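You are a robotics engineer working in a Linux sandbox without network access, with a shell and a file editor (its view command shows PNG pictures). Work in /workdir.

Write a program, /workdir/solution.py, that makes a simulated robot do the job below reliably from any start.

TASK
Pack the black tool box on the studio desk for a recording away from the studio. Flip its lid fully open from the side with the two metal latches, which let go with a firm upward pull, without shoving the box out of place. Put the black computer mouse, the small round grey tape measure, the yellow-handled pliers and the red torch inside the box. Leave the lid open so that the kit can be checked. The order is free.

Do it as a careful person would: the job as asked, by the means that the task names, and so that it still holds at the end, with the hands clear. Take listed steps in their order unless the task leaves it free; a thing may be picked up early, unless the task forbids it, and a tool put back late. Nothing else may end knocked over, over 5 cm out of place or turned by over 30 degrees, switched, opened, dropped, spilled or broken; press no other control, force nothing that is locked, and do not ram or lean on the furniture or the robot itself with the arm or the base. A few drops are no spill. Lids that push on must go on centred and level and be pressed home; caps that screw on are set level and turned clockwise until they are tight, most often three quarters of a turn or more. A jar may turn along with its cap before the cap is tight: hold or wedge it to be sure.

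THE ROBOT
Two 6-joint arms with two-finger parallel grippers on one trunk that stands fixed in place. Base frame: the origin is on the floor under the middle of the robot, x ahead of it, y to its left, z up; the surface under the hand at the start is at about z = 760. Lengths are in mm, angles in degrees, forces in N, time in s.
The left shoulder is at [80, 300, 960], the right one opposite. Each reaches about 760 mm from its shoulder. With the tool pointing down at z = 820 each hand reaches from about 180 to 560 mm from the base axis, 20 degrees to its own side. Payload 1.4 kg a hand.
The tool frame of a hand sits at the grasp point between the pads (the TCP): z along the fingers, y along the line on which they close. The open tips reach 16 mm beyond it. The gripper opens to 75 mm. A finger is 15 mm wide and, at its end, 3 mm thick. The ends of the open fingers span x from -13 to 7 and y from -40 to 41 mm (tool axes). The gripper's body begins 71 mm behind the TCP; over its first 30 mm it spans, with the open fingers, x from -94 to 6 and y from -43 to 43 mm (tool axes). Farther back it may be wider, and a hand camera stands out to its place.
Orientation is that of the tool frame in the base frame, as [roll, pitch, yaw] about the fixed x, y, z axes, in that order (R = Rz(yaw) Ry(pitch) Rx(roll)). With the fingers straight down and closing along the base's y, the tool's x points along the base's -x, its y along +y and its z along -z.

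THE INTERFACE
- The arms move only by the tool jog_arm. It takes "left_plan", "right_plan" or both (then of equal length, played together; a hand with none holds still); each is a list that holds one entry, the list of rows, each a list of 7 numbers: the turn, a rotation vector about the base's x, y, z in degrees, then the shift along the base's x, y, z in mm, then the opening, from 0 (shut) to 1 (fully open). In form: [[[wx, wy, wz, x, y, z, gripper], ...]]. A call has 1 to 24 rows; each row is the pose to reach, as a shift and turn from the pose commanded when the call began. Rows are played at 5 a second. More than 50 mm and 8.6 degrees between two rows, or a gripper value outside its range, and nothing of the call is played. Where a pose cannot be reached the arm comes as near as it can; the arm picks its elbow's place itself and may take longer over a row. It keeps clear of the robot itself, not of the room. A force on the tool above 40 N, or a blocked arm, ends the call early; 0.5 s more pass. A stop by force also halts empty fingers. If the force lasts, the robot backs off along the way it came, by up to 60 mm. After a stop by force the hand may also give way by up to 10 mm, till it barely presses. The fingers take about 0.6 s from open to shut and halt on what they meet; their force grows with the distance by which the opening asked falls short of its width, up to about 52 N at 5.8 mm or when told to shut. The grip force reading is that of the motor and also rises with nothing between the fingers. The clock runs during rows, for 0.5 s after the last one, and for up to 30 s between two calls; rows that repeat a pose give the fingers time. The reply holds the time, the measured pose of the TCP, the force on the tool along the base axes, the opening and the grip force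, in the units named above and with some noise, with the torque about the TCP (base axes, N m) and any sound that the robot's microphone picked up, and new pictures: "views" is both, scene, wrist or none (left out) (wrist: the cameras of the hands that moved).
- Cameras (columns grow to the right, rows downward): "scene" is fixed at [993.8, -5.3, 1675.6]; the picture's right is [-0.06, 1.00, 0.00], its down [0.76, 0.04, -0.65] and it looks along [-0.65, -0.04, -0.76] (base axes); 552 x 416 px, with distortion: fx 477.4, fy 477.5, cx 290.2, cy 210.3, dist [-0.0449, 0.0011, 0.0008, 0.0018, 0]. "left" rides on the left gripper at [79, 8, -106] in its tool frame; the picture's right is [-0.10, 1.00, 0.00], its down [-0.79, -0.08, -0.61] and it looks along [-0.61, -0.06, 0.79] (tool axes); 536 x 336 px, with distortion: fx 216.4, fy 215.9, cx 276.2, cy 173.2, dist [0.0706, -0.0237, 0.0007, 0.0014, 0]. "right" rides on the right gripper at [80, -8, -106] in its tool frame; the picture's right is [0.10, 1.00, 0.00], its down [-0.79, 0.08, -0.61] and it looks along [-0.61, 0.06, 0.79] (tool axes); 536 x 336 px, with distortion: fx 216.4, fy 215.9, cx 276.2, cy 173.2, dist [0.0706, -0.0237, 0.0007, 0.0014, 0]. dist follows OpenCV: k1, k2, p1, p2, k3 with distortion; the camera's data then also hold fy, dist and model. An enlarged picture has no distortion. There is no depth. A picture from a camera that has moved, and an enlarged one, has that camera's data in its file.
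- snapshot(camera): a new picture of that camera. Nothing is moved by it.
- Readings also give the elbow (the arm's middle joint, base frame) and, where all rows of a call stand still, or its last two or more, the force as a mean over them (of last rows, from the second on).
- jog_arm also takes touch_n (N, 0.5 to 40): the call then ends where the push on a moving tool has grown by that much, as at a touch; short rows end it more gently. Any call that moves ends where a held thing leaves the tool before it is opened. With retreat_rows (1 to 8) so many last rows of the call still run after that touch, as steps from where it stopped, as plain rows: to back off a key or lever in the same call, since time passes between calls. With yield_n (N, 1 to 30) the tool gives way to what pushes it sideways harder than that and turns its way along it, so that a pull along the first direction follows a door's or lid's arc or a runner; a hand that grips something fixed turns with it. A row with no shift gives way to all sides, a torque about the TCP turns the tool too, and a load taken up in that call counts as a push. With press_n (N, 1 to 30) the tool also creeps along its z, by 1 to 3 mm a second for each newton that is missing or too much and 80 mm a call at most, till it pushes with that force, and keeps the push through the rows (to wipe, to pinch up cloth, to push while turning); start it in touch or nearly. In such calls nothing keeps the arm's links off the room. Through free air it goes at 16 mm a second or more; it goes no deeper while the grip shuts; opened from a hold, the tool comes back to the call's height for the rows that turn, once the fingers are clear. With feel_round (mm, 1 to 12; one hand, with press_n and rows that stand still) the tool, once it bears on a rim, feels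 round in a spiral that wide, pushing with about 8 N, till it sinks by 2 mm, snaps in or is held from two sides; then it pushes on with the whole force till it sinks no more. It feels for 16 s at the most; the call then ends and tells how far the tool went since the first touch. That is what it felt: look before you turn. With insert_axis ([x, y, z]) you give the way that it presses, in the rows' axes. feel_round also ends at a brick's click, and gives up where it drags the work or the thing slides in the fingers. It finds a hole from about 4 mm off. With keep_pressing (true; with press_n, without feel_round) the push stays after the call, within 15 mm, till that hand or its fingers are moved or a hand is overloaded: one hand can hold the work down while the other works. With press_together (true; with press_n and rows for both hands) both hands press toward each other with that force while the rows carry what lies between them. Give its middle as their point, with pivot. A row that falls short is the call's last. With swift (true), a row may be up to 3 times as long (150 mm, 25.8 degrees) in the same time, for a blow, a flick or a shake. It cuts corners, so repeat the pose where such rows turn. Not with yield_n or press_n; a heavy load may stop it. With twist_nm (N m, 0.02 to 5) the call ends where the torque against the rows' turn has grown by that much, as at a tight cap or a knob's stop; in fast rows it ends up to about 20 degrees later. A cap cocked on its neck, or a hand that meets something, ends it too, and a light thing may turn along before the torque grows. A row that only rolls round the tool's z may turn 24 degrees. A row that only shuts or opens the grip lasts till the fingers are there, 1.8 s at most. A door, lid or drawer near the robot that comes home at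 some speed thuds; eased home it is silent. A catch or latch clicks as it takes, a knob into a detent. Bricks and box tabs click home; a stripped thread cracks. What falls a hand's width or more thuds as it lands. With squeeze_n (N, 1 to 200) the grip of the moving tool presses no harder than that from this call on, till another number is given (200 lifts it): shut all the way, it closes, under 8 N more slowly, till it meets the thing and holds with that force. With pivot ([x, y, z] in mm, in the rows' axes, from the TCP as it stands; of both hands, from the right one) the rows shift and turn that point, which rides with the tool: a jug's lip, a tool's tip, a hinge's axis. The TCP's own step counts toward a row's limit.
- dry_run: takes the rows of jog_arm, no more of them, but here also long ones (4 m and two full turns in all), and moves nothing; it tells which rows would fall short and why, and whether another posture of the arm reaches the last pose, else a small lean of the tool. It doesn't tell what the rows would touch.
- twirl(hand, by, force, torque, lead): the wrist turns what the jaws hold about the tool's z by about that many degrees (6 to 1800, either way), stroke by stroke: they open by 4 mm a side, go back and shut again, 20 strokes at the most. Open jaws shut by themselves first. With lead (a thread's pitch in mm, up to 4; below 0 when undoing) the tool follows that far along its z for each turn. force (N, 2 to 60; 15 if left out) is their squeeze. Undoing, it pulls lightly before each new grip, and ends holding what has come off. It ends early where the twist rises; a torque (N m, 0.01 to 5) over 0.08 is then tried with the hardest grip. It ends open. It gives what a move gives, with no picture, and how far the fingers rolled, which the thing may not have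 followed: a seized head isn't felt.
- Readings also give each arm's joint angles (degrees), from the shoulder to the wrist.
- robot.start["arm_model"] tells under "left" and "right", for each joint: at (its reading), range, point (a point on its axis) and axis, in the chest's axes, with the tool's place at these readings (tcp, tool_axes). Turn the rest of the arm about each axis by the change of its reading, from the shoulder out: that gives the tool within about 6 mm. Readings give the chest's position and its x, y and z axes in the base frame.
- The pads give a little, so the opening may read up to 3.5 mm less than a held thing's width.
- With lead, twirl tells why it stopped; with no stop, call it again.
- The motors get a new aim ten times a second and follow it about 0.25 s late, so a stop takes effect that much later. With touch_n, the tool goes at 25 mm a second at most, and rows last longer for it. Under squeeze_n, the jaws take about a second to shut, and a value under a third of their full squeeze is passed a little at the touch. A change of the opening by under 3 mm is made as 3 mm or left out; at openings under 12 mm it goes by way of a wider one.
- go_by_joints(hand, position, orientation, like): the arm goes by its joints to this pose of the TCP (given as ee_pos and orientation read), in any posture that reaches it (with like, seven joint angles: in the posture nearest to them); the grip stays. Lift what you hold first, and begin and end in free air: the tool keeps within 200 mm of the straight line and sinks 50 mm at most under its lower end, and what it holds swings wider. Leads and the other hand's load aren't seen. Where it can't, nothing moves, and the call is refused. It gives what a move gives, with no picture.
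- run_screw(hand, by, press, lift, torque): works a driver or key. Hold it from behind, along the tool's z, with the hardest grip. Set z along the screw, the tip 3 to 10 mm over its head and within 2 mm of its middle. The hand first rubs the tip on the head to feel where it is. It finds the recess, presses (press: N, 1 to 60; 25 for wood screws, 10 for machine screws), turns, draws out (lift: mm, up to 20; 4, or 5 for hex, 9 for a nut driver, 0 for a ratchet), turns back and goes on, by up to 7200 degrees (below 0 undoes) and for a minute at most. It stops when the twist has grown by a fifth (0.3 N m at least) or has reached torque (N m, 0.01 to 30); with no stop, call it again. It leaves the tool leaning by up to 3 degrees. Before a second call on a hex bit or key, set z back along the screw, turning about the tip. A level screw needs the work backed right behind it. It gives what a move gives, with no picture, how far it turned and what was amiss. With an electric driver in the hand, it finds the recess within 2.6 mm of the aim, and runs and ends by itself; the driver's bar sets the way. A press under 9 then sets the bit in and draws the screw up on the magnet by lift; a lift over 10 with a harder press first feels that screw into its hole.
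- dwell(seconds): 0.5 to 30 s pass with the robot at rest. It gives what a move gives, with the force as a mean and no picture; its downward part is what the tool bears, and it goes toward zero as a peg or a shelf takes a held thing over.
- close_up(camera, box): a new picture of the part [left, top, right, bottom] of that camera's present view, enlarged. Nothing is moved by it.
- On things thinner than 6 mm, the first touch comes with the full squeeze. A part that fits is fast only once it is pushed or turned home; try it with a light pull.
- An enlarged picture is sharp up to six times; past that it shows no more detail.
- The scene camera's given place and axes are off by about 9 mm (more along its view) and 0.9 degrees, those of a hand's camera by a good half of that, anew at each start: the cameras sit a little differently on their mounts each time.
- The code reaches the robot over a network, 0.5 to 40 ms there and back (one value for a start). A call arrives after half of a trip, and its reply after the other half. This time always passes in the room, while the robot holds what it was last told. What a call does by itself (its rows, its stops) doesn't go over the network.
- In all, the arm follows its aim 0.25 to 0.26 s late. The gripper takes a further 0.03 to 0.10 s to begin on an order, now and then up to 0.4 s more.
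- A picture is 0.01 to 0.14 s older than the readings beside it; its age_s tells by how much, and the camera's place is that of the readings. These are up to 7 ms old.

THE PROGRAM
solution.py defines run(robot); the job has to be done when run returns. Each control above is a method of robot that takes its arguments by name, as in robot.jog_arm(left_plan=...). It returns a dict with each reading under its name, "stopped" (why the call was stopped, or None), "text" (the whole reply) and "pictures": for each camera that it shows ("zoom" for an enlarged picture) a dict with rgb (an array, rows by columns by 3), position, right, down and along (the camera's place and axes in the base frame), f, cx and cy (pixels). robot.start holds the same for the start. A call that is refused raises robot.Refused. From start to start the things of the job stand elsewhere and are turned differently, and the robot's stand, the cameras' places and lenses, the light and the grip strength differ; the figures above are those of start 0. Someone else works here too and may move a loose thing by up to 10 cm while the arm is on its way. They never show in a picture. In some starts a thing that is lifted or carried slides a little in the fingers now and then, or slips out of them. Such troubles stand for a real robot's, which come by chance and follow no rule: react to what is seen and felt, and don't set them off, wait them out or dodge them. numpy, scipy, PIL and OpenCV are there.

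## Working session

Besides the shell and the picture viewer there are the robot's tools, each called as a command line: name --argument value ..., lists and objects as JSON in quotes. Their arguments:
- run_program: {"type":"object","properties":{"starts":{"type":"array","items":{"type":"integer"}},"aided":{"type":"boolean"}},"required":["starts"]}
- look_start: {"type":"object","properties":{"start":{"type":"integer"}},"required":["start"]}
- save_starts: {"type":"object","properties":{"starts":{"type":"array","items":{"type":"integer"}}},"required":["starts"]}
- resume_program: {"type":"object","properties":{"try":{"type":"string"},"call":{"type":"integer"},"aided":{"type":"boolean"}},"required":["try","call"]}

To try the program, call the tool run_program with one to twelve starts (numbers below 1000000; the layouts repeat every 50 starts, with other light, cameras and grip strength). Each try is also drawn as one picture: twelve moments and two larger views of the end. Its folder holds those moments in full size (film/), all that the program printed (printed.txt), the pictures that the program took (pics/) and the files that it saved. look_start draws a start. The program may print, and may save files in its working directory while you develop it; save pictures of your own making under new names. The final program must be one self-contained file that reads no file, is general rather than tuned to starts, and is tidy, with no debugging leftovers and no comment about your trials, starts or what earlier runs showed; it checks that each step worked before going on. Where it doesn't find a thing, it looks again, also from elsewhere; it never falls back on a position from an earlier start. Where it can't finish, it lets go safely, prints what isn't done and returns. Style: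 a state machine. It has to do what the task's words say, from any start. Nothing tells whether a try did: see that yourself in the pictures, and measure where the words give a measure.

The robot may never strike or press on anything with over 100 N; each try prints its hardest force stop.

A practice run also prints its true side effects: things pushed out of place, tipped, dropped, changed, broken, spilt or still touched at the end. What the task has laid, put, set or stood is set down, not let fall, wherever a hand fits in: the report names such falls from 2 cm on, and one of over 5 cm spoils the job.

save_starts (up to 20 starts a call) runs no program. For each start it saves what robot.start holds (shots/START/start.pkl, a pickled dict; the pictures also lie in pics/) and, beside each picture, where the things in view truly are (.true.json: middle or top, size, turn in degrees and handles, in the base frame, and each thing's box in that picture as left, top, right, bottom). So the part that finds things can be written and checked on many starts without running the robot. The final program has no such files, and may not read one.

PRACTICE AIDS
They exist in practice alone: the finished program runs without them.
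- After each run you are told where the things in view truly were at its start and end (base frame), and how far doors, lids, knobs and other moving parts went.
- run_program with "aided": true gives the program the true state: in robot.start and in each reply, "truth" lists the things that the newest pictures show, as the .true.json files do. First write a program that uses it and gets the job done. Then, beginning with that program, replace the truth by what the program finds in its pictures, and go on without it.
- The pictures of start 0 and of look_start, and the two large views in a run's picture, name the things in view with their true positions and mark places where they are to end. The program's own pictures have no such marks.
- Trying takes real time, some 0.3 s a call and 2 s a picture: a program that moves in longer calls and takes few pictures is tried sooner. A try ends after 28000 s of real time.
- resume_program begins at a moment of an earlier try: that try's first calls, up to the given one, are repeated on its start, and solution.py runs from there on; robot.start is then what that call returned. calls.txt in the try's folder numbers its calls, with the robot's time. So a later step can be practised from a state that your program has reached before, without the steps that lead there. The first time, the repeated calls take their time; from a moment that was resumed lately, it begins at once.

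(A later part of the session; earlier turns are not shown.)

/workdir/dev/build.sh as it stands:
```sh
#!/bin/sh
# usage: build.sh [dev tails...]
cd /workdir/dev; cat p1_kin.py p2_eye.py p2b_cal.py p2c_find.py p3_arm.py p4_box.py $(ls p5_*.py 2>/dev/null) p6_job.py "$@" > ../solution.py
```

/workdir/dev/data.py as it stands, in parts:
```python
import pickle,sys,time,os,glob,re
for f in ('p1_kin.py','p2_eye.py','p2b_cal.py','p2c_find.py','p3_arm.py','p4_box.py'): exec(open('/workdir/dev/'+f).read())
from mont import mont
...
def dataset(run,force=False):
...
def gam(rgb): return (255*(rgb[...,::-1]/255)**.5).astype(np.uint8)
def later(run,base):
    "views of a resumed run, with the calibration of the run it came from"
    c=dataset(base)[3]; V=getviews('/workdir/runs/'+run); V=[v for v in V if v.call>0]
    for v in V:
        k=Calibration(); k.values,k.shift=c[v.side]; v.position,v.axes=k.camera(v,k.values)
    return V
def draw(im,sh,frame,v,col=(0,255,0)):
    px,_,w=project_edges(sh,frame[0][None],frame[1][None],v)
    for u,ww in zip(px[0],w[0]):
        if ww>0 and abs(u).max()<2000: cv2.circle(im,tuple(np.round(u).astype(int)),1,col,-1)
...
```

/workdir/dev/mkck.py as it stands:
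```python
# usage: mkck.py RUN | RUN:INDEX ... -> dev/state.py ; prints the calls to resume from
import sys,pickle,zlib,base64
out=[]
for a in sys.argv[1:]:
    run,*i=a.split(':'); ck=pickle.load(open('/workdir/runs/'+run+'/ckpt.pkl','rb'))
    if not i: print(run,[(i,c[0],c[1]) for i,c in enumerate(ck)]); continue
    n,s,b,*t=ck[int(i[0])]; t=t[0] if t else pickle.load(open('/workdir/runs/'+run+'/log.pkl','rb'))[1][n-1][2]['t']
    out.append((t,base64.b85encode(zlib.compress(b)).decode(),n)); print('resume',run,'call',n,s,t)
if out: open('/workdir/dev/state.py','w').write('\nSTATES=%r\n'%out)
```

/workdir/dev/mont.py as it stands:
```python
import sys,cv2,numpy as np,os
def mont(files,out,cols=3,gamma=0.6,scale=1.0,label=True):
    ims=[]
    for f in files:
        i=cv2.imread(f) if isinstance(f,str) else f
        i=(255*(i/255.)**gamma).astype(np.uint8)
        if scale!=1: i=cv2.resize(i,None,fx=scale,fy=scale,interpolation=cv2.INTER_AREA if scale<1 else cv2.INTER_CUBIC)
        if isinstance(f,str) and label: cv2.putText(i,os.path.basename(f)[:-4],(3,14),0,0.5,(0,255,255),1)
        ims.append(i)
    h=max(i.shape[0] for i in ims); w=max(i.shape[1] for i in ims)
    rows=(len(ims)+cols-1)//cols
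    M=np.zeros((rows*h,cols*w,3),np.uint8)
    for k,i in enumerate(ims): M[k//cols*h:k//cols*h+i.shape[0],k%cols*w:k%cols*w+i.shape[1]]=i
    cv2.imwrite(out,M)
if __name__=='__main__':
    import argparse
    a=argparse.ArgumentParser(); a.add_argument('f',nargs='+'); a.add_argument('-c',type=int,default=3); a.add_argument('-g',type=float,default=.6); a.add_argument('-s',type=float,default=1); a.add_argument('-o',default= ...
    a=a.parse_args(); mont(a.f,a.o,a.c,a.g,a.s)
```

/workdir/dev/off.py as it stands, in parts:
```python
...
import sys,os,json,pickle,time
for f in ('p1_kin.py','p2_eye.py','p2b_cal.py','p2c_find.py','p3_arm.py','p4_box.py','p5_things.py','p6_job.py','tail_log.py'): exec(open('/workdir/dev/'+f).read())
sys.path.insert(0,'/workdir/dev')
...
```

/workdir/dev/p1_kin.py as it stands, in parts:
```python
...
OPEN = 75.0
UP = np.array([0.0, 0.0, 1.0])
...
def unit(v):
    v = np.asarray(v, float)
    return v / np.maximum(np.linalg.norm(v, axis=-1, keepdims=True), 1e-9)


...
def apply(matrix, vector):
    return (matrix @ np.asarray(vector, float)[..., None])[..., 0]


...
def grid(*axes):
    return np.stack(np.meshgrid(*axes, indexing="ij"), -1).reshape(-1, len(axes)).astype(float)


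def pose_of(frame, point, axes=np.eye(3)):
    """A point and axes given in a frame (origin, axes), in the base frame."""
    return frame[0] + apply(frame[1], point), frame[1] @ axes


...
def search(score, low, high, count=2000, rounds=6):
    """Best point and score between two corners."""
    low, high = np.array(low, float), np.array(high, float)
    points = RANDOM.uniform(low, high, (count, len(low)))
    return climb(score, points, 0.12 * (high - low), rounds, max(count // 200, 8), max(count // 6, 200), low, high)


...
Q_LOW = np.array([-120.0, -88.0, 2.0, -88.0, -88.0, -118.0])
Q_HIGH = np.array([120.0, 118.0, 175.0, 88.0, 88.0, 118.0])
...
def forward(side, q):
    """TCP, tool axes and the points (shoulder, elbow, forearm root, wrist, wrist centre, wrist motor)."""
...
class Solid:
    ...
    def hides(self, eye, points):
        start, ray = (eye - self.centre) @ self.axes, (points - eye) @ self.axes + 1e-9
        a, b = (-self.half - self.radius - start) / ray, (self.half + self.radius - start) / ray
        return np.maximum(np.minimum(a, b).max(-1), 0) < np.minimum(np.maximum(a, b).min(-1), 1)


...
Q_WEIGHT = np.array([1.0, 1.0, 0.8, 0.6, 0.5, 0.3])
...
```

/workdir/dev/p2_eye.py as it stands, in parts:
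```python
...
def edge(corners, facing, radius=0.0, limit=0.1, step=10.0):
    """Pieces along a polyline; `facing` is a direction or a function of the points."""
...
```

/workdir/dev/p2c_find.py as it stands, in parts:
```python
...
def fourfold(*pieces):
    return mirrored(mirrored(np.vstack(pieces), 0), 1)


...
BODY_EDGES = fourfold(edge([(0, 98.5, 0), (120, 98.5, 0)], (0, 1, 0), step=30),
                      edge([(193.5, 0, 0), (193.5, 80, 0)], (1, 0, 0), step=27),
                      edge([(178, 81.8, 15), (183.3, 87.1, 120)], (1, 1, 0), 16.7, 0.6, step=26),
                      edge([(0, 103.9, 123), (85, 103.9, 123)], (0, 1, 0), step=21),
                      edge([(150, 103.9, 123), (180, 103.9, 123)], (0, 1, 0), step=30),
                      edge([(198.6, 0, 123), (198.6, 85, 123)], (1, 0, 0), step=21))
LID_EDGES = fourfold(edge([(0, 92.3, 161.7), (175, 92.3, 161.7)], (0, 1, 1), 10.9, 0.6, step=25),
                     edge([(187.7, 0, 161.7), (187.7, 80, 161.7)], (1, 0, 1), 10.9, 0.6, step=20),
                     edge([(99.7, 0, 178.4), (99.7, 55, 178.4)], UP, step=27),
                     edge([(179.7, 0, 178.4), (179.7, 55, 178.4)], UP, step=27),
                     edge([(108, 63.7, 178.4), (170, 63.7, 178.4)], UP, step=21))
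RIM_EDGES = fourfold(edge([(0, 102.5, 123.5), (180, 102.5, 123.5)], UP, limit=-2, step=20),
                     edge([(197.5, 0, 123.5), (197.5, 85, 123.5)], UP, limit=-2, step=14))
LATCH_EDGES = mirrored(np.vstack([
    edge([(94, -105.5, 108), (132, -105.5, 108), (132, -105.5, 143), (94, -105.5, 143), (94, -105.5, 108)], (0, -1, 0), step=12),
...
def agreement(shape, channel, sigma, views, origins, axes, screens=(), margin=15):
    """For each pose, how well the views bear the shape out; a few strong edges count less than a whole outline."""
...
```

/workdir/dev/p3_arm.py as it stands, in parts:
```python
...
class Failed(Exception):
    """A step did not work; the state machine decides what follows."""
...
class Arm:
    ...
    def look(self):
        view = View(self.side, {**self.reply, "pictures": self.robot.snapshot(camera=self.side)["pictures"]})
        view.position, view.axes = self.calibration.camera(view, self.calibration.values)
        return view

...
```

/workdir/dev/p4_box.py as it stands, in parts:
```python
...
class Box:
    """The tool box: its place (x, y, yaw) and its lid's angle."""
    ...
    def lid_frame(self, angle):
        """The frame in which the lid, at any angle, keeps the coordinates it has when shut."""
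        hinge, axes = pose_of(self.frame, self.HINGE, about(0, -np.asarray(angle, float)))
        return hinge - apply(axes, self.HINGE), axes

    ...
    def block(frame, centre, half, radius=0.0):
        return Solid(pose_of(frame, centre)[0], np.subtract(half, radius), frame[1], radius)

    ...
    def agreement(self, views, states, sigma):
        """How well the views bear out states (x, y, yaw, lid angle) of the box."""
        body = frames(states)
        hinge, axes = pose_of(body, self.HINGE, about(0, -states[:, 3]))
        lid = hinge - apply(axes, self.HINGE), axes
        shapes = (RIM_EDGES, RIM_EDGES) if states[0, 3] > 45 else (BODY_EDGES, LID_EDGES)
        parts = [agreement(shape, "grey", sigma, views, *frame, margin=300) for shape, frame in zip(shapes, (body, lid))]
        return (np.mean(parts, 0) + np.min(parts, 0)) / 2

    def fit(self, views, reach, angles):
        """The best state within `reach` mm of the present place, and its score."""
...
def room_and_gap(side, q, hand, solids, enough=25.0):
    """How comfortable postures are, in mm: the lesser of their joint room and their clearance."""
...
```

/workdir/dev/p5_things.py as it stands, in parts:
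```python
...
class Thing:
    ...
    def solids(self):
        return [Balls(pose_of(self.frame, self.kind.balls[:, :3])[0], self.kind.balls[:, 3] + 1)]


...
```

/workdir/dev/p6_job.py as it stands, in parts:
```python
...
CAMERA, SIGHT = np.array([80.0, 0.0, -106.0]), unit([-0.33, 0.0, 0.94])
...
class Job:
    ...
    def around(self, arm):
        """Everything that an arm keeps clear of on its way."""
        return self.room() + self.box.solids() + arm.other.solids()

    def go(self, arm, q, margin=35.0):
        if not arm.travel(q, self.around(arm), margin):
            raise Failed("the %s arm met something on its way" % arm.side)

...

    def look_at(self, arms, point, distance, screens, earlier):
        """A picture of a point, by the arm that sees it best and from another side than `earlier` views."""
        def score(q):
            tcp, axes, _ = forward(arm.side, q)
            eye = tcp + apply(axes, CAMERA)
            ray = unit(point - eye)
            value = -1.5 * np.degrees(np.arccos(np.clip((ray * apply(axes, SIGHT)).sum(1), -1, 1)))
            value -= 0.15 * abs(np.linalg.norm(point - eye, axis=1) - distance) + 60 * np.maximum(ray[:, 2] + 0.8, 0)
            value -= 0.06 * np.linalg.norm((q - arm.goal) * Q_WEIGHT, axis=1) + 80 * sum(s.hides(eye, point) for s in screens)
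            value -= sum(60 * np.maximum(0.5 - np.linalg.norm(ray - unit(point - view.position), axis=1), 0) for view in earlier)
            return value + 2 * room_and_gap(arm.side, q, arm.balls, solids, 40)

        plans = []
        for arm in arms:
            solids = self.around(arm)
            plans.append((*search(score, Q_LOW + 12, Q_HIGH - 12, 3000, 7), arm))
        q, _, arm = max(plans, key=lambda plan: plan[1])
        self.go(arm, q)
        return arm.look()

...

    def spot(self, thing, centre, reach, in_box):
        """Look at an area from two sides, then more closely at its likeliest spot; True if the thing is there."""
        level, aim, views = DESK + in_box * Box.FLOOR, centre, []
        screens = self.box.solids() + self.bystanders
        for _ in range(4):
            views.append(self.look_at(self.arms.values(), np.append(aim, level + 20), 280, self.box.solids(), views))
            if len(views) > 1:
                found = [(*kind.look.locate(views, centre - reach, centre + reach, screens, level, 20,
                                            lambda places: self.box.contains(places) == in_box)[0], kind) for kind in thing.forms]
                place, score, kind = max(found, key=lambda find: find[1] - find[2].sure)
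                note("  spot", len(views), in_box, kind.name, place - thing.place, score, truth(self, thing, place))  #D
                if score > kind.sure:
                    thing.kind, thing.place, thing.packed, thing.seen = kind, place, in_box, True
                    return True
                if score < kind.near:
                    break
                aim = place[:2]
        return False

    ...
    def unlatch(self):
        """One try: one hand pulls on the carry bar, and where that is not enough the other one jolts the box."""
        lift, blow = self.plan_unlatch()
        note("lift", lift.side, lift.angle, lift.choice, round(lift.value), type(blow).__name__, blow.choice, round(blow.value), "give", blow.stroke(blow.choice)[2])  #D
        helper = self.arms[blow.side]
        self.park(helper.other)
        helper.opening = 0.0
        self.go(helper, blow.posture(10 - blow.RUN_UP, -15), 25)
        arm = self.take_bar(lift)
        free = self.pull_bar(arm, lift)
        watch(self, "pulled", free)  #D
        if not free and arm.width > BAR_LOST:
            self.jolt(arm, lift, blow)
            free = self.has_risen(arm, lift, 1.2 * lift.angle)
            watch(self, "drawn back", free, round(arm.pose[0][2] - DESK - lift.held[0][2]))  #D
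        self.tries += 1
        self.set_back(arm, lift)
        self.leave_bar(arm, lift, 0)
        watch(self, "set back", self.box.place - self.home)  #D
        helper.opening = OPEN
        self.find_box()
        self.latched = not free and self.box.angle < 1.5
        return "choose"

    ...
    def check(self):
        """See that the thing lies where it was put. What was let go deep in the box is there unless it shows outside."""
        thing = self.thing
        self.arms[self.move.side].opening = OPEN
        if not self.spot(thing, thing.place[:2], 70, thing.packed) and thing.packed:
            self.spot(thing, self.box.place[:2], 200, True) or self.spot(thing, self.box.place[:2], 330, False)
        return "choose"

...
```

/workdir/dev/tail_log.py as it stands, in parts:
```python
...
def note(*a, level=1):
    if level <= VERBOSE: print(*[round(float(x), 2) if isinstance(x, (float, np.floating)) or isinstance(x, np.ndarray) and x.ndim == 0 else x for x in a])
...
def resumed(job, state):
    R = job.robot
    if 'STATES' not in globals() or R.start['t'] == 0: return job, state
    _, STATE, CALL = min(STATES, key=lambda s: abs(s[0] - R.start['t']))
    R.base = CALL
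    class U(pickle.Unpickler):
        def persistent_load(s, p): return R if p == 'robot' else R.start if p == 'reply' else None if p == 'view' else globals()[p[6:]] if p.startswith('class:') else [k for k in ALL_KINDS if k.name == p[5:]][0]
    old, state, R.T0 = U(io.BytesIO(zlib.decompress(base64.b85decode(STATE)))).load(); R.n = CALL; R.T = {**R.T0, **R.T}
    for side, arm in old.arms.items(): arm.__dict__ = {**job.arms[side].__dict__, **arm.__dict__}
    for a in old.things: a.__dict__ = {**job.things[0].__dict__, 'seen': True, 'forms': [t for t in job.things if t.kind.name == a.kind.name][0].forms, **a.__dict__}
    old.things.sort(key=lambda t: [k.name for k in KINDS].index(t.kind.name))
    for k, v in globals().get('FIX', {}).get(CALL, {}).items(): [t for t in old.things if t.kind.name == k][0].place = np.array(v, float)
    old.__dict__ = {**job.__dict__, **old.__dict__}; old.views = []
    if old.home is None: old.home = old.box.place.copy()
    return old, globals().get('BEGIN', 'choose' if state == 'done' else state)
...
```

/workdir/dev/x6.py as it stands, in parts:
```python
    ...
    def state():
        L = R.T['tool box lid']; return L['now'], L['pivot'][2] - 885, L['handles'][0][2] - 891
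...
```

run_program --starts '[7,34]' --aided true

```text
start 7: the program ran to its end; ended at 218 s after 119 calls; force stops 2, the hardest at 40 N; side effects: none; picture: runs/038_start7/film.png
truly, at the start (base frame, mm): tool box lid middle [575.0, -3.0, 927.0], turned to -0.0 degrees (shut 0.0, open 105.0); computer mouse middle [576.0, -388.0, 779.0], turned -54.0 degrees; tool box middle [574.0, -3.0, 821.0], turned 89.0 degrees; tape measure middle [341.0, 234.0, 793.0], turned -109.0 degrees; pliers middle [399.0, -444.0, 768.0], turned -61.0 degrees; torch middle [325.0, 7.0, 782.0], turned -124.0 degrees; notepad middle [430.0, 430.0, 764.0], turned -90.0 degrees; water bottle middle [640.0, 390.0, 866.0], turned -90.0 degrees; tumbler middle [540.0, -510.0, 806.0], turned -90.0 degrees; lid middle [640.0, 390.0, 970.0], turned -90.0 degrees; controller record key middle [720.0, -284.0, 794.0], slid to -0.0 (shut 0.0, open 3.0); controller play key middle [720.0, -318.0, 794.0], slid to -0.0 (shut 0.0, open 3.0); controller arm key middle [720.0, -250.0, 794.0], slid to -0.0 (shut 0.0, open 3.0); controller stop key middle [720.0, -352.0, 794.0], slid to -0.0 (shut 0.0, open 3.0); controller undo key middle [720.0, -386.0, 794.0], slid to -0.0 (shut 0.0, open 3.0); controller bounce key middle [720.0, -420.0, 794.0], slid to -0.0 (shut 0.0, open 3.0)
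truly, at the end (base frame, mm): tool box lid middle [574.0, 2.0, 927.0], turned to -0.0 degrees (shut 0.0, open 105.0); computer mouse middle [576.0, -388.0, 779.0], turned -54.0 degrees; tool box middle [573.0, 2.0, 822.0], turned 89.0 degrees; tape measure middle [341.0, 234.0, 793.0], turned -109.0 degrees; pliers middle [399.0, -444.0, 768.0], turned -61.0 degrees; torch middle [325.0, 7.0, 782.0], turned -124.0 degrees; interface speaker pair key middle [802.0, 37.0, 814.0], slid to -0.0 (shut 0.0, open 3.0); interface mute key middle [799.0, 72.0, 814.0], slid to -0.0 (shut 0.0, open 3.0); interface monitor knob middle [844.0, -45.0, 821.0], turned to 67.5 degrees (shut 0.0, open 270.0); audio interface middle [840.0, 0.0, 785.0], turned -85.0 degrees; controller arm key middle [720.0, -250.0, 794.0], slid to -0.0 (shut 0.0, open 3.0); lid middle [640.0, 390.0, 970.0], turned -90.0 degrees; controller record key middle [720.0, -284.0, 794.0], slid to -0.0 (shut 0.0, open 3.0); water bottle middle [640.0, 390.0, 866.0], turned -90.0 degrees; controller play key middle [720.0, -318.0, 794.0], slid to -0.0 (shut 0.0, open 3.0); controller stop key middle [720.0, -352.0, 794.0], slid to -0.0 (shut 0.0, open 3.0)
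truly, parts that move: tool box lid turns from 0 (shut) to 105 (open) degrees: -0 at the start, -0 to -0 on the way, -0 at the end; controller record key slides from 0 (shut) to 3 (open) mm: -0 at the start, -0 to -0 on the way, -0 at the end; controller play key slides from 0 (shut) to 3 (open) mm: -0 at the start, -0 to -0 on the way, -0 at the end; controller arm key slides from 0 (shut) to 3 (open) mm: -0 at the start, -0 to -0 on the way, -0 at the end; controller stop key slides from 0 (shut) to 3 (open) mm: -0 at the start, -0 to -0 on the way, -0 at the end; controller undo key slides from 0 (shut) to 3 (open) mm: -0 at the start, -0 to -0 on the way, -0 at the end; controller bounce key slides from 0 (shut) to 3 (open) mm: -0 at the start, -0 to -0 on the way, -0 at the end; interface mute key slides from 0 (shut) to 3 (open) mm: -0 at the start, -0 to -0 on the way, -0 at the end
2 -443.4  297.8] 0.74 [ 7.8 -0.6  1.2]
torch [322.3   4.2 235.5] 0.79 [2.7 2.8 0.5]
mouse [ 566.  -397.6   44.6] 0.56 [10.   9.6 -8.6]
tape measure [342.7 229.3  70.5] 0.6 [  -1.7    4.7 -179.5]
pliers Packing right [  -0.5   13.8    0.4   -3.3   63.9 -110.    29.3   48.9   88.    43.5    1.2] -9.76 fall 33.78
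torch Packing right [   0.7   10.7  -29.1    1.5   84.1 -108.1   18.3   31.2   99.8   42.1   -8.7] -11.49 fall 33.97
mouse Packing right [  -1.     5.7   -3.5    3.2   86.3 -116.8   20.7   56.4   88.9   40.6   -1.6] -7.04 fall 31.02
tape measure Packing right [  -0.2   29.5   -5.3    0.8   87.5 -114.9   13.5   68.3   87.1   42.5   -1.2] 1.57 fall 28.16
== 48 unlatch t 85
lift left 18 [ -1.  -17.6 -18.7 -12.1   2.3] 17 Knock [  2.    8.3   9.5 -98.5] 9 give 0.06
bar left 22.1 miss [ 2.2  0.1 -2.2]
  pull 21 rise 6 22.1
63 pulled False | lid 0.0 z 1 1 box [0. 0.] 0.0
  call 66 STOP stopped in row 2 (right hand): the force on the tool passed its limit at 40 N (the readings are from after the stop); the commanded pose is now the measured one
67 blow 70 -70 0 0 width 22.1 | lid -0.0 z 1 1 box [ 7.3 -8.8] 1.0
69 drawn back False 2 | lid -0.0 z 1 1 box [ 7.3 -8.8] 1.0
80 set back [4.1 2.5 0.5] | lid -0.0 z 1 1 box [ 4.1 -3.9] 1.0
box fit [ 4.9  3.5 -0.4] 0.0 0.4
== 87 unlatch t 167
lift left 18 [ -0.  -14.8 -21.2 -13.8   2.5] 17 Knock [   0.2    7.5   11.3 -116.4] 9 give 0.05
bar left 22.1 miss [ 1.3  3.9 -4.2]
  pull 21 rise 6 22.1
101 pulled False | lid 0.0 z 1 1 box [ 3.2 -5.9] 1.0
  call 107 STOP stopped in row 2 (left hand): the force on the tool passed its limit at 40 N (the readings are from after the stop); the commanded pose is now the measured one
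108 blow 75 -70 10 0 width 21.6 | lid -0.0 z 1 1 box [ 14.6 -17.5] 3.0
110 drawn back False 3 | lid -0.0 z 1 1 box [ 14.6 -17.5] 3.0
119 set back [-1.7  6.1  0.5] | lid -0.0 z 1 1 box [5.  1.1] 0.0
Traceback (most recent call last):
  File "solution.py", line 1863, in run
    try: _run(robot)
         ~~~~^^^^^^^
  File "solution.py", line 1784, in run
    state = getattr(job, state)()
  File "solution.py", line 1533, in unlatch
    self.find_box()
    ~~~~~~~~~~~~~^^
  File "solution.py", line 1388, in find_box
    screens = [Box.block(self.box.lid_frame(self.box.angle), (0, 0, 150), (260, 140, 30))] * (self.box.angle > 45)
              ~~~~~~~~~~~~~~~~~~~~~~~~~~~~~~~~~~~~~~~~~~~~~~~~~~~~~~~~~~~~~~~~~~~~~~~~~~~~~^~~~~~~~~~~~~~~~~~~~~~~
TypeError: can't multiply sequence by non-int of type 'numpy.bool'

start 34: the program ran to its end; ended at 288 s after 156 calls; force stops 2, the hardest at 40 N; side effects: none; picture: runs/038_start34/film.png
truly, at the start (base frame, mm): tool box lid middle [547.0, 180.0, 927.0], turned to -0.0 degrees (shut 0.0, open 105.0); computer mouse middle [499.0, -287.0, 779.0], turned 32.0 degrees; tool box middle [546.0, 180.0, 821.0], turned 94.0 degrees; tape measure middle [355.0, 128.0, 793.0], turned -44.0 degrees; pliers middle [477.0, -147.0, 768.0], turned 2.0 degrees; torch middle [313.0, -81.0, 782.0], turned 106.0 degrees; tumbler middle [540.0, -410.0, 806.0], turned -90.0 degrees; notepad middle [430.0, 530.0, 764.0], turned -90.0 degrees; mug middle [570.0, -530.0, 807.0], turned -30.0 degrees; controller undo key middle [720.0, -286.0, 794.0], slid to -0.0 (shut 0.0, open 3.0); controller bounce key middle [720.0, -320.0, 794.0], slid to -0.0 (shut 0.0, open 3.0); controller stop key middle [720.0, -252.0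, 794.0], slid to -0.0 (shut 0.0, open 3.0); controller play key middle [720.0, -218.0, 794.0], slid to -0.0 (shut 0.0, open 3.0); controller record key middle [720.0, -184.0, 794.0], slid to -0.0 (shut 0.0, open 3.0); controller arm key middle [720.0, -150.0, 794.0], slid to -0.0 (shut 0.0, open 3.0); transport controller middle [760.0, -270.0, 775.0], turned -90.0 degrees
truly, at the end (base frame, mm): tool box lid middle [543.0, 189.0, 927.0], turned to -0.0 degrees (shut 0.0, open 105.0); computer mouse middle [499.0, -287.0, 779.0], turned 32.0 degrees; tool box middle [542.0, 189.0, 822.0], turned 96.0 degrees; tape measure middle [258.0, 64.0, 793.0], turned -88.0 degrees; pliers middle [477.0, -147.0, 768.0], turned 2.0 degrees; torch middle [313.0, -81.0, 782.0], turned 106.0 degrees; lid middle [640.0, 490.0, 970.0], turned -90.0 degrees; interface mute key middle [799.0, 172.0, 814.0], slid to -0.0 (shut 0.0, open 3.0); interface speaker pair key middle [802.0, 137.0, 814.0], slid to -0.0 (shut 0.0, open 3.0); water bottle middle [640.0, 490.0, 866.0], turned -90.0 degrees; interface monitor knob middle [844.0, 55.0, 821.0], turned to 67.5 degrees (shut 0.0, open 270.0); audio interface middle [840.0, 100.0, 785.0], turned -85.0 degrees; notepad middle [430.0, 530.0, 764.0], turned -90.0 degrees; controller arm key middle [720.0, -150.0, 794.0], slid to -0.0 (shut 0.0, open 3.0)
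truly, parts that move: tool box lid turns from 0 (shut) to 105 (open) degrees: -0 at the start, -0 to 0.1 on the way, -0 at the end; controller undo key slides from 0 (shut) to 3 (open) mm: -0 at the start, -0 to -0 on the way, -0 at the end; controller bounce key slides from 0 (shut) to 3 (open) mm: -0 at the start, -0 to -0 on the way, -0 at the end; controller stop key slides from 0 (shut) to 3 (open) mm: -0 at the start, -0 to -0 on the way, -0 at the end; controller play key slides from 0 (shut) to 3 (open) mm: -0 at the start, -0 to -0 on the way, -0 at the end; controller record key slides from 0 (shut) to 3 (open) mm: -0 at the start, -0 to -0 on the way, -0 at the end; controller arm key slides from 0 (shut) to 3 (open) mm: -0 at the start, -0 to -0 on the way, -0 at the end; interface mute key slides from 0 (shut) to 3 (open) mm: -0 at the start, -0 to -0 on the way, -0 at the end
l 0.0
torch Packing left [ 0.9  7.1  9.3 -3.  90.  86.3 15.8 18.9 97.5  6.9  1.9] 16.7 fall 0.11
mouse Staging right [   1.    18.2    0.2   -0.9   90.   273.9 -169.   -71.4] 8.36 fall 0.0
tape measure Staging left [ -0.4  21.9   2.   -0.2  89.9 251.1  65.1 -86.5] 9.33 fall 0.0
  hover [-1.6 -2.5 -0.6] 0.35 rival [-0.  -0.1  0.5] 0.35 true z [ 0. 67.] tilt 1 [ 5.8 -8.5  1.9]
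  grip 32.0 [-2.5 -0.   0. ]
  over 32.0 true z [ 62. 132.] tilt 3 
  set 32.0 [ 1.1 -0.2  5.1] true z [ 0. 69.] tilt 3 
  left true z [ 0. 67.] tilt 1 [ 5.7 -0.7 -1.7]
  spot 2 False tape measure [  4.2   7.1 178.2] 0.44 true z [ 0. 67.] tilt 1 [   1.6   -7.8 -179.9]
== 79 unlatch t 154
lift left 18 [-0.5  0.1 -8.4 -9.1 -0.1] 18 Knock [ -3.7  10.    7.6 -72.4] 8 give 0.06
bar left 22.1 miss [ 0.6  0.8 -0.2]
  pull 21 rise 6 22.1
92 pulled False | lid 0.1 z 0 1 box [0. 0.] 1.0
  call 95 STOP stopped in row 2 (right hand): the force on the tool passed its limit at 40 N (the readings are from after the stop); the commanded pose is now the measured one
96 blow 70 -70 0 0 width 22.1 | lid 0.0 z 1 1 box [  3.7 -10.6] 2.0
98 drawn back False 1 | lid 0.0 z 1 1 box [  3.7 -10.6] 2.0
107 set back [4.3 1.5 0.2] | lid -0.0 z 1 1 box [ 2.3 -5.3] 1.0
box fit [17.7 10.4 -0.3] 98.98 0.48
box fit [ 2.3  3.2 -0.1] 0.45 0.48
== 119 unlatch t 228
lift left 18 [-0.4 -0.5 -8.9 -7.5 -0.2] 18 Knock [-2.1 -8.1  3.7 64.4] 8 give 0.07
bar left 22.1 miss [ 1.   1.4 -1.8]
  pull 21 rise 7 22.1
134 pulled False | lid 0.1 z 0 2 box [ 1.9 -8.3] 1.0
  call 140 STOP stopped in row 2 (right hand): the force on the tool passed its limit at 40 N (the readings are from after the stop); the commanded pose is now the measured one
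141 blow 75 -70 10 0 width 22.4 | lid 0.0 z 1 1 box [ 6.3 -5.9] 1.0
143 drawn back False 3 | lid 0.0 z 1 1 box [ 8.7 -3.1] 1.0
156 set back [-5.7  6.9  1.3] | lid -0.0 z 1 1 box [9.5 2.6] 2.0
Traceback (most recent call last):
  File "solution.py", line 1863, in run
    try: _run(robot)
         ~~~~^^^^^^^
  File "solution.py", line 1784, in run
    state = getattr(job, state)()
  File "solution.py", line 1533, in unlatch
    self.find_box()
    ~~~~~~~~~~~~~^^
  File "solution.py", line 1388, in find_box
    screens = [Box.block(self.box.lid_frame(self.box.angle), (0, 0, 150), (260, 140, 30))] * (self.box.angle > 45)
              ~~~~~~~~~~~~~~~~~~~~~~~~~~~~~~~~~~~~~~~~~~~~~~~~~~~~~~~~~~~~~~~~~~~~~~~~~~~~~^~~~~~~~~~~~~~~~~~~~~~~
TypeError: can't multiply sequence by non-int of type 'numpy.bool'
```

```bash
cd /workdir/dev && sed -i 's/(260, 140, 30))\] \* (self.box.angle > 45)/(260, 140, 30))] if self.box.angle > 45 else []/' p6_job.py && python3 mkck.py 038_start7 038_start34 && cat > t46.py <<'E'
from data import *
exec(open('p5_things.py').read())
V,L,T,c=dataset('038_start34')
print([v.call for v in L])
L=[v for v in L if 107<v.call<120]
b=Box([*T['tool box']['centre'][:2],T['tool box']['yaw']]); b.place=b.fit(V,25,(0,.1))[0][:3]
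ims=[]
for a in ((0,4),(80,108)):
    st,sc=b.fit(L[:2],25,a); print(st-np.r_[b.place,0],sc)
    B=Box(st[:3],st[3])
    for v in L[:2]:
        im=gam(v.rgb).copy()
        sh=(RIM_EDGES,RIM_EDGES) if st[3]>45 else (BODY_EDGES,LID_EDGES)
        draw(im,sh[0],B.frame,v); draw(im,sh[1],B.lid_frame(st[3]),v,(0,0,255)); ims.append(im)
    for s,f in zip(sh,(B.frame,B.lid_frame(st[3]))): print(agreement(s,'grey',.6,L[:2],f[0][None],f[1][None],margin=300))
mont(ims,'../view/v.png',2,1)
E
python3 t46.py
```

```text
038_start7 [(0, 0, 'survey'), (1, 48, 'choose'), (2, 48, 'choose'), (3, 48, 'choose'), (4, 48, 'choose'), (5, 48, 'choose'), (6, 48, 'unlatch'), (7, 86, 'choose'), (8, 87, 'unlatch')]
038_start34 [(0, 0, 'survey'), (1, 48, 'choose'), (2, 48, 'choose'), (3, 48, 'choose'), (4, 48, 'choose'), (5, 48, 'pick'), (6, 61, 'put'), (7, 72, 'check'), (8, 78, 'choose'), (9, 79, 'unlatch'), (10, 118, 'choose'), (11, 119, 'unlatch')]
[52, 74, 76, 110, 113, 115, 117]
[6.7 5.3 0.6 0.6] 0.38087758
[0.3]
[0.5]
[22.5 10.4 -0.1 98.9] 0.48121446
[0.5]
[0.5]
```

View /workdir/view/v.png

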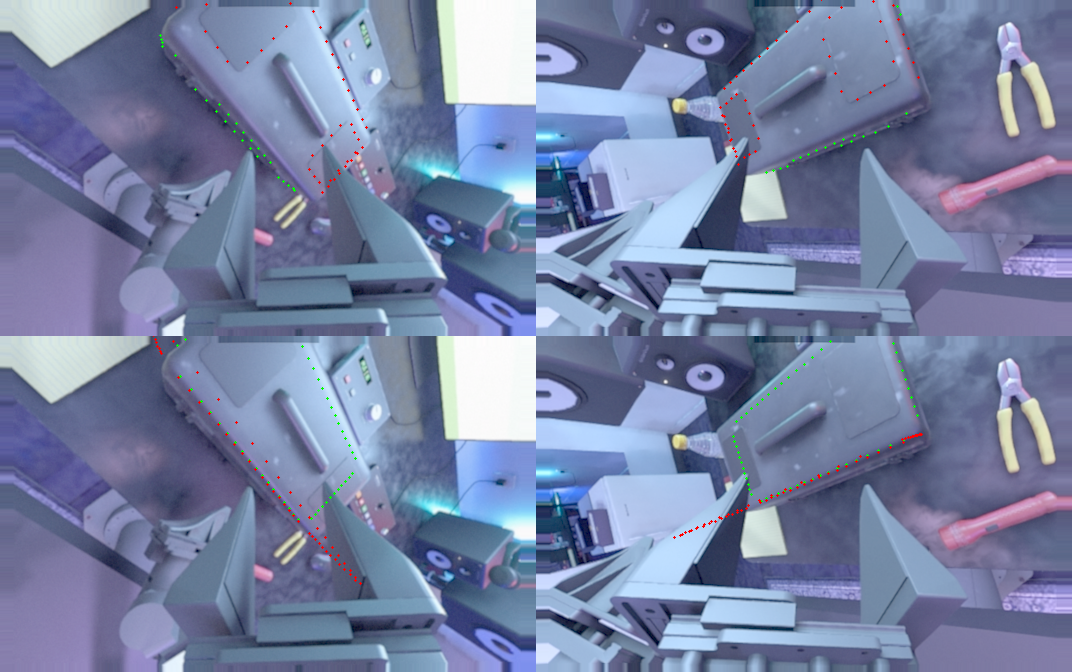

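```bash
cd /workdir/dev && cat > t47.py <<'E'
from data import *
A=later('035_start19','032_start19'); B=later('036_start16','032_start16')
print([v.call for v in A],[v.call for v in B])
mont([gam(v.rgb) for v in A[-2:]+B[-2:]],'../view/v.png',2,1)
E
python3 t47.py
```

```text
[52, 55, 74, 76, 78, 80] [29, 32, 36, 38, 67, 69]
```

View /workdir/view/v.png

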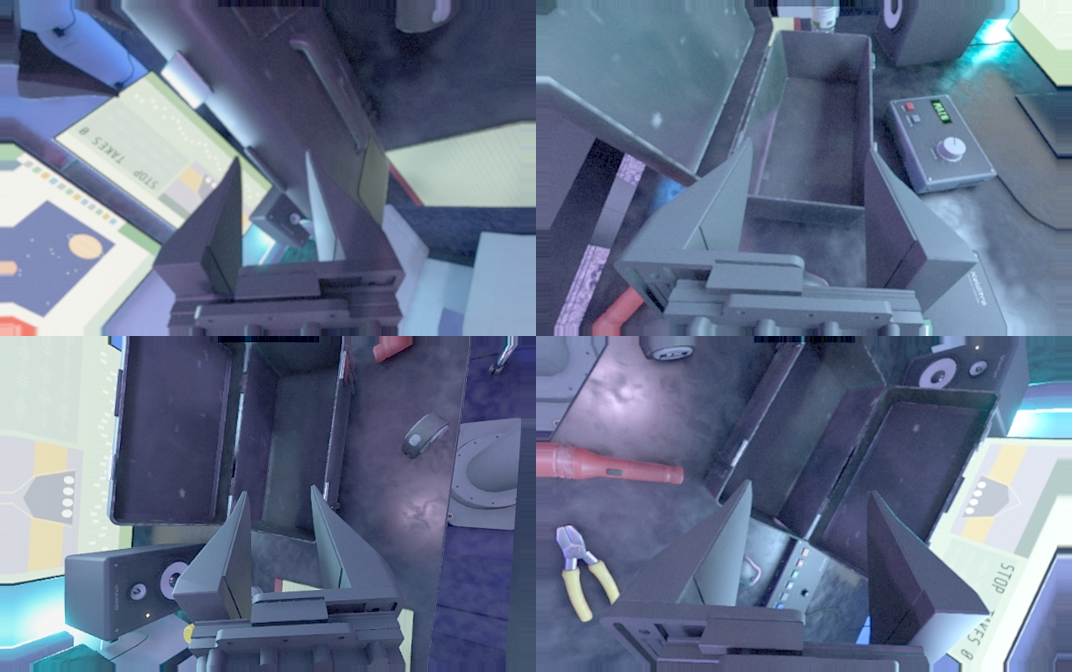

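```bash
cd /workdir/dev && python3 - <<'E'
s=open('p2c_find.py').read()
s=s.replace('''                     edge([(108, 63.7, 178.4), (170, 63.7, 178.4)], UP, step=21))
RIM_EDGES = fourfold(edge([(0, 102.5, 123.5), (180, 102.5, 123.5)], UP, limit=-2, step=20),
                     edge([(197.5, 0, 123.5), (197.5, 85, 123.5)], UP, limit=-2, step=14))
''','''                     edge([(108, 63.7, 178.4), (170, 63.7, 178.4)], UP, step=21),
                     edge([(0, 5.5, 191.5), (60, 5.5, 191.5)], (0, 1, 0), 5.5, 0.4, step=12))
RIM_EDGES = fourfold(edge([(0, 102.5, 123.5), (180, 102.5, 123.5)], UP, limit=0.2, step=20),
                     edge([(197.5, 0, 123.5), (197.5, 85, 123.5)], UP, limit=0.2, step=14))
OPEN_LID_EDGES = np.vstack([LID_EDGES, RIM_EDGES * np.where(np.arange(11) == 8, -1, 1)])
''')
open('p2c_find.py','w').write(s)
s=open('p4_box.py').read()
s=s.replace("(RIM_EDGES, RIM_EDGES) if","(RIM_EDGES, OPEN_LID_EDGES) if")
open('p4_box.py','w').write(s)
E
cat > t48.py <<'E'
from data import *
def sets():
    for run,base in (('035_start19','032_start19'),('036_start16','032_start16'),('038_start7',0),('038_start34',0)):
        V,L,T,c=dataset(base or run); L=later(run,base) if base else [v for v in L if v.call>80]
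        b=Box([*T['tool box']['centre'][:2],T['tool box']['yaw']]); b.place,sc=b.fit(V,25,(0,.1)); b.place=b.place[:3]
        print(run,'survey',sc,[v.call for v in L])
        for i in range(0,len(L)-1,2): yield b,L[i:i+2]
for b,L in sets():
    print([v.call for v in L],*['%s %.2f |'%(st-np.r_[b.place,0],sc) for st,sc in (b.fit(L,25,a) for a in ((0,4),(80,108)))])
E
OMP_NUM_THREADS=1 python3 t48.py
```

```text
035_start19 survey 0.6078464 [52, 55, 74, 76, 78, 80]
[52, 55] [9.6 3.1 0.9 2.7] 0.41 | [19.8 20.6  0.6 82.1] 0.27 |
[74, 76] [  6.3 -25.    1.1   0. ] 0.22 | [  2.1   5.5   0.7 106.9] 0.30 |
[78, 80] [ -6.  -11.2   0.2   2.8] 0.22 | [  3.3   0.2   0.7 102.9] 0.36 |
036_start16 survey 0.6276094 [29, 32, 36, 38, 67, 69]
[29, 32] [ 6.3 -4.6 -1.1  2.4] 0.34 | [25.   6.9 -7.2 80. ] 0.15 |
[36, 38] [ 5.8 -1.  -0.6  3.1] 0.41 | [ 25.  -25.    5.5 107.2] 0.11 |
[67, 69] [-22.5 -17.6   7.5   1.9] 0.22 | [  4.9  -6.6  -0.3 105.7] 0.34 |
038_start7 survey 0.5970455 [82, 85]
[82, 85] [9.2 5.1 0.2 0. ] 0.41 | [ 24.8 -14.5   0.8  80. ] 0.27 |
038_start34 survey 0.6263391 [110, 113, 115, 117]
[110, 113] [7.2 5.8 0.5 0.4] 0.40 | [25.  23.1  8.3 91. ] 0.16 |
[115, 117] [8.5 3.4 0.  0. ] 0.40 | [ 25.  -15.8  -7.5  86.2] 0.16 |
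```

```bash
cd /workdir/dev && python3 - <<'E'
s=open('p6_job.py').read()
a=s.index('    def look_at('); b=s.index('    def spot(')
s=s[:a]+'''    def look_at(self, arms, points, distance, screens, earlier):
        """A picture of some points, by the arm that sees them best and from another side than `earlier` views."""
        def score(q):
            tcp, axes, _ = forward(arm.side, q)
            eye = tcp + apply(axes, CAMERA)
            x, y, z = np.moveaxis(unit(points - eye[:, None]) @ axes, -1, 0)
            down, across, ray = abs(np.degrees(np.arctan2(-x, z)) - 17), abs(np.degrees(np.arcsin(y))), unit(middle - eye)
            value = -(2 * np.maximum(down - 11, 0) + 2 * np.maximum(across - 33, 0) + 0.3 * (down + across)).mean(1)
            value -= 0.1 * abs(np.linalg.norm(middle - eye, axis=1) - distance) + 60 * np.maximum(ray[:, 2] + 0.75, 0)
            value -= 0.04 * np.linalg.norm((q - arm.goal) * Q_WEIGHT, axis=1) + 60 * sum(s.hides(eye, middle) for s in screens)
            value -= sum(60 * np.maximum(0.5 - np.linalg.norm(ray - unit(middle - view.position), axis=1), 0) for view in earlier)
            return value + 2 * room_and_gap(arm.side, q, arm.balls, solids, 40)

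        plans, middle = [], points.mean(0)
        for arm in arms:
            arm.opening, solids = OPEN, self.around(arm)
            plans.append((*search(score, Q_LOW + 12, Q_HIGH - 12, 4000, 7), arm))
        q, _, arm = max(plans, key=lambda plan: plan[1])
        self.go(arm, q)
        return arm.look()

    def find_box(self):
        """Look at the box and correct its place and its lid's angle."""
        box, views = self.box, []
        corners = grid((-190, 190), (-95, 95), [125])
        points = np.vstack([pose_of(frame, corners)[0] for frame in (box.frame, box.frame, box.lid_frame(box.angle))])
        screens = [box.block(box.lid_frame(box.angle), (0, 0, 150), (260, 140, 30))] if box.is_open else []
        for reach in (25, 110, 110):
            for arm in self.arms.values():
                views.append(self.look_at([arm], points, 450, screens, views))
            (_, rival), (state, score) = sorted((box.fit(views, reach, angles) for angles in ((0, 4), (80, 108))), key=lambda fit: fit[1])
            note("box fit", state[:3] - box.place, state[3], score, rival)  #D
            if score > max(0.3, rival + 0.08) and np.linalg.norm(state[:2] - box.place[:2]) < 0.8 * reach:
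                box.place, box.angle = state[:3], state[3]
                self.home = self.home if self.tries else box.place.copy()
                return
        raise Failed("the box is not where it was")

'''+s[b:]
s=s.replace('''            views.append(self.look_at(self.arms.values(), np.append(aim, level + 20), 280, self.box.solids(), views))
''','''            points = np.append(aim, level + 20) + grid((-1, 1), (-1, 1), [0]) * (reach / 2 if len(views) < 2 else 30)
            views.append(self.look_at(self.arms.values(), points, 280, self.box.solids(), views))
''')
s=s.replace("        helper.opening = OPEN\n        self.find_box()\n        self.latched","        self.find_box()\n        self.latched")
s=s.replace("        self.arms[self.move.side].opening = OPEN\n","")
open('p6_job.py','w').write(s)
s=open('tail_log.py').read()
s=s.replace("    if old.home is None","    old.__dict__.update(globals().get('SET', {}))\n    if old.home is None")
open('tail_log.py','w').write(s)
E
python3 mkck.py 038_start7:8 038_start34:11; echo "SET={'tries':2}" >> state.py; ./build.sh state.py tail_log.py
```

```text
resume 038_start7 call 87 unlatch 169.3
resume 038_start34 call 119 unlatch 232.9
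```

resume_program --try "038_start7" --call 87 --aided true

```text
start 7: the program ran to its end; ended at 888 s after 402 calls; force stops 5, the hardest at 40 N; side effects: none; picture: runs/039_start7/film.png
truly, at the start (base frame, mm): tool box lid middle [575.0, -3.0, 927.0], turned to -0.0 degrees (shut 0.0, open 105.0); computer mouse middle [576.0, -388.0, 779.0], turned -54.0 degrees; tool box middle [574.0, -3.0, 821.0], turned 89.0 degrees; tape measure middle [341.0, 234.0, 793.0], turned -109.0 degrees; pliers middle [399.0, -444.0, 768.0], turned -61.0 degrees; torch middle [325.0, 7.0, 782.0], turned -124.0 degrees; notepad middle [430.0, 430.0, 764.0], turned -90.0 degrees; water bottle middle [640.0, 390.0, 866.0], turned -90.0 degrees; tumbler middle [540.0, -510.0, 806.0], turned -90.0 degrees; lid middle [640.0, 390.0, 970.0], turned -90.0 degrees; controller record key middle [720.0, -284.0, 794.0], slid to -0.0 (shut 0.0, open 3.0); controller play key middle [720.0, -318.0, 794.0], slid to -0.0 (shut 0.0, open 3.0); controller arm key middle [720.0, -250.0, 794.0], slid to -0.0 (shut 0.0, open 3.0); controller stop key middle [720.0, -352.0, 794.0], slid to -0.0 (shut 0.0, open 3.0); controller undo key middle [720.0, -386.0, 794.0], slid to -0.0 (shut 0.0, open 3.0); controller bounce key middle [720.0, -420.0, 794.0], slid to -0.0 (shut 0.0, open 3.0)
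truly, at the end (base frame, mm): tool box lid middle [536.0, 2.0, 927.0], turned to -0.0 degrees (shut 0.0, open 105.0); computer mouse middle [576.0, -388.0, 779.0], turned -54.0 degrees; tool box middle [535.0, 2.0, 822.0], turned 89.0 degrees; tape measure middle [341.0, 234.0, 793.0], turned -109.0 degrees; pliers middle [399.0, -444.0, 768.0], turned -61.0 degrees; torch middle [325.0, 7.0, 782.0], turned -124.0 degrees; notepad middle [430.0, 430.0, 764.0], turned -90.0 degrees; tumbler middle [540.0, -510.0, 806.0], turned -90.0 degrees; lid middle [640.0, 390.0, 970.0], turned -90.0 degrees; mug middle [570.0, -630.0, 807.0], turned -30.0 degrees
truly, parts that move: tool box lid turns from 0 (shut) to 105 (open) degrees: -0 at the start, -0 to -0 on the way, -0 at the end; controller record key slides from 0 (shut) to 3 (open) mm: -0 at the start, -0 to -0 on the way, -0 at the end; controller play key slides from 0 (shut) to 3 (open) mm: -0 at the start, -0 to -0 on the way, -0 at the end; controller arm key slides from 0 (shut) to 3 (open) mm: -0 at the start, -0 to -0 on the way, -0 at the end; controller stop key slides from 0 (shut) to 3 (open) mm: -0 at the start, -0 to -0 on the way, -0 at the end; controller undo key slides from 0 (shut) to 3 (open) mm: -0 at the start, -0 to -0 on the way, -0 at the end; controller bounce key slides from 0 (shut) to 3 (open) mm: -0 at the start, -0 to -0 on the way, -0 at the end; interface mute key slides from 0 (shut) to 3 (open) mm: -0 at the start, -0 to -0 on the way, -0 at the end
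1 1 box [-3.5  6.8] -1.0
  call 309 STOP stopped in row 2 (left hand): the force on the tool passed its limit at 40 N (the readings are from after the stop); the commanded pose is now the measured one
310 blow 75 -20 38 0 width 21.6 | lid -0.0 z 1 1 box [15.3 -3.9] 1.0
312 drawn back False 2 | lid -0.0 z 1 1 box [15.3 -3.9] 1.0
322 set back [-1.4  5.1  0.6] | lid -0.0 z 1 1 box [5.  1.1] 1.0
box fit [ 5.5 -1.2 -0.4] 1.63 0.41 0.14
== 329 open_lid t 611
lift left 103 [ -0.6 -23.9 -16.6  14.6   1.6] 15 None
bar left 22.1 miss [ 2.2  2.6 -6.3]
337 lifted 21.6 [  6.4  -3.  -27.9] 6 | lid 0.0 z 1 1 box [10.3 23.3] 1.0
open_lid: the lid does not come up
== 346 recover t 645
box fit [3.  2.1 0.6] 0.52 0.4 0.13
== 354 unlatch t 655
lift left 18 [ -0.2 -13.9 -20.2 -14.4   3.8] 17 Knock [  1.5   9.3   9.1 -96.5] 9 give 0.05
bar left 22.1 miss [ 1.9  2.1 -4.5]
  pull 21 rise 6 22.1
370 pulled False | lid 0.0 z 1 1 box [-2.1  1.9] 0.0
  call 373 STOP stopped in row 2 (left hand): the force on the tool passed its limit at 40 N (the readings are from after the stop); the commanded pose is now the measured one
374 blow 75 -20 38 0 width 21.6 | lid 0.0 z 1 1 box [ 13.7 -14.4] 1.0
376 drawn back False 3 | lid -0.0 z 1 1 box [16.4 -8.3] 2.0
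390 set back [-11.8   7.5   1.1] | lid -0.0 z 1 1 box [ 7.8 11.1] 1.0
box fit [4.8 2.8 0.1] 0.0 0.4 0.15
== 396 unlatch t 722
lift left 18 [ -0.8 -21.3 -13.8  -9.9   3.2] 17 Knock [  0.2   9.3   7.  -81.7] 9 give 0.05
bar left 22.1 miss [10.8  6.5 -0.8]
  pull 21 rise 6 22.1
411 pulled False | lid 0.0 z 1 1 box [ 7.8 12.1] 2.0
414 blow 75 -20 38 0 width 21.6 | lid 0.0 z 1 1 box [ 9.6 35.1] 3.0
416 drawn back False 5 | lid -0.0 z 1 1 box [ 9.6 35.1] 3.0
431 set back [-30.7   9.6   0. ] | lid -0.0 z 1 1 box [ 6.  29.2] 1.0
box fit [ 6.  -4.4  0.8] 0.95 0.35 0.13
== 438 unlatch t 794
lift left 18 [ -0.5 -24.4 -11.1  -9.3   6.3] 17 Knock [  0.4   7.4   6.  -63.1] 8 give 0.07
bar left 22.3 miss [10.3  6.  -3.3]
  pull 21 rise 6 22.1
454 pulled False | lid 0.0 z 1 1 box [ 5.4 31.1] 1.0
458 blow 75 -20 38 0 width 21.8 | lid 0.0 z 1 1 box [ 7.9 54.2] 3.0
460 drawn back False 5 | lid -0.0 z 1 1 box [ 7.9 55.2] 2.0
475 set back [-38.8   3.6  -1.2] | lid -0.0 z 1 1 box [ 2.9 39.2] 0.0
box fit [3.3 2.3 0.5] 0.0 0.38 0.14
== 482 finish t 870
box fit [-0.8 -2.   0.3] 0.0 0.38 0.13
== 489 done t 888
Not done: the pliers is not in the box; the torch is not in the box; the mouse is not in the box; the tape measure is not in the box; the lid is not open.
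```

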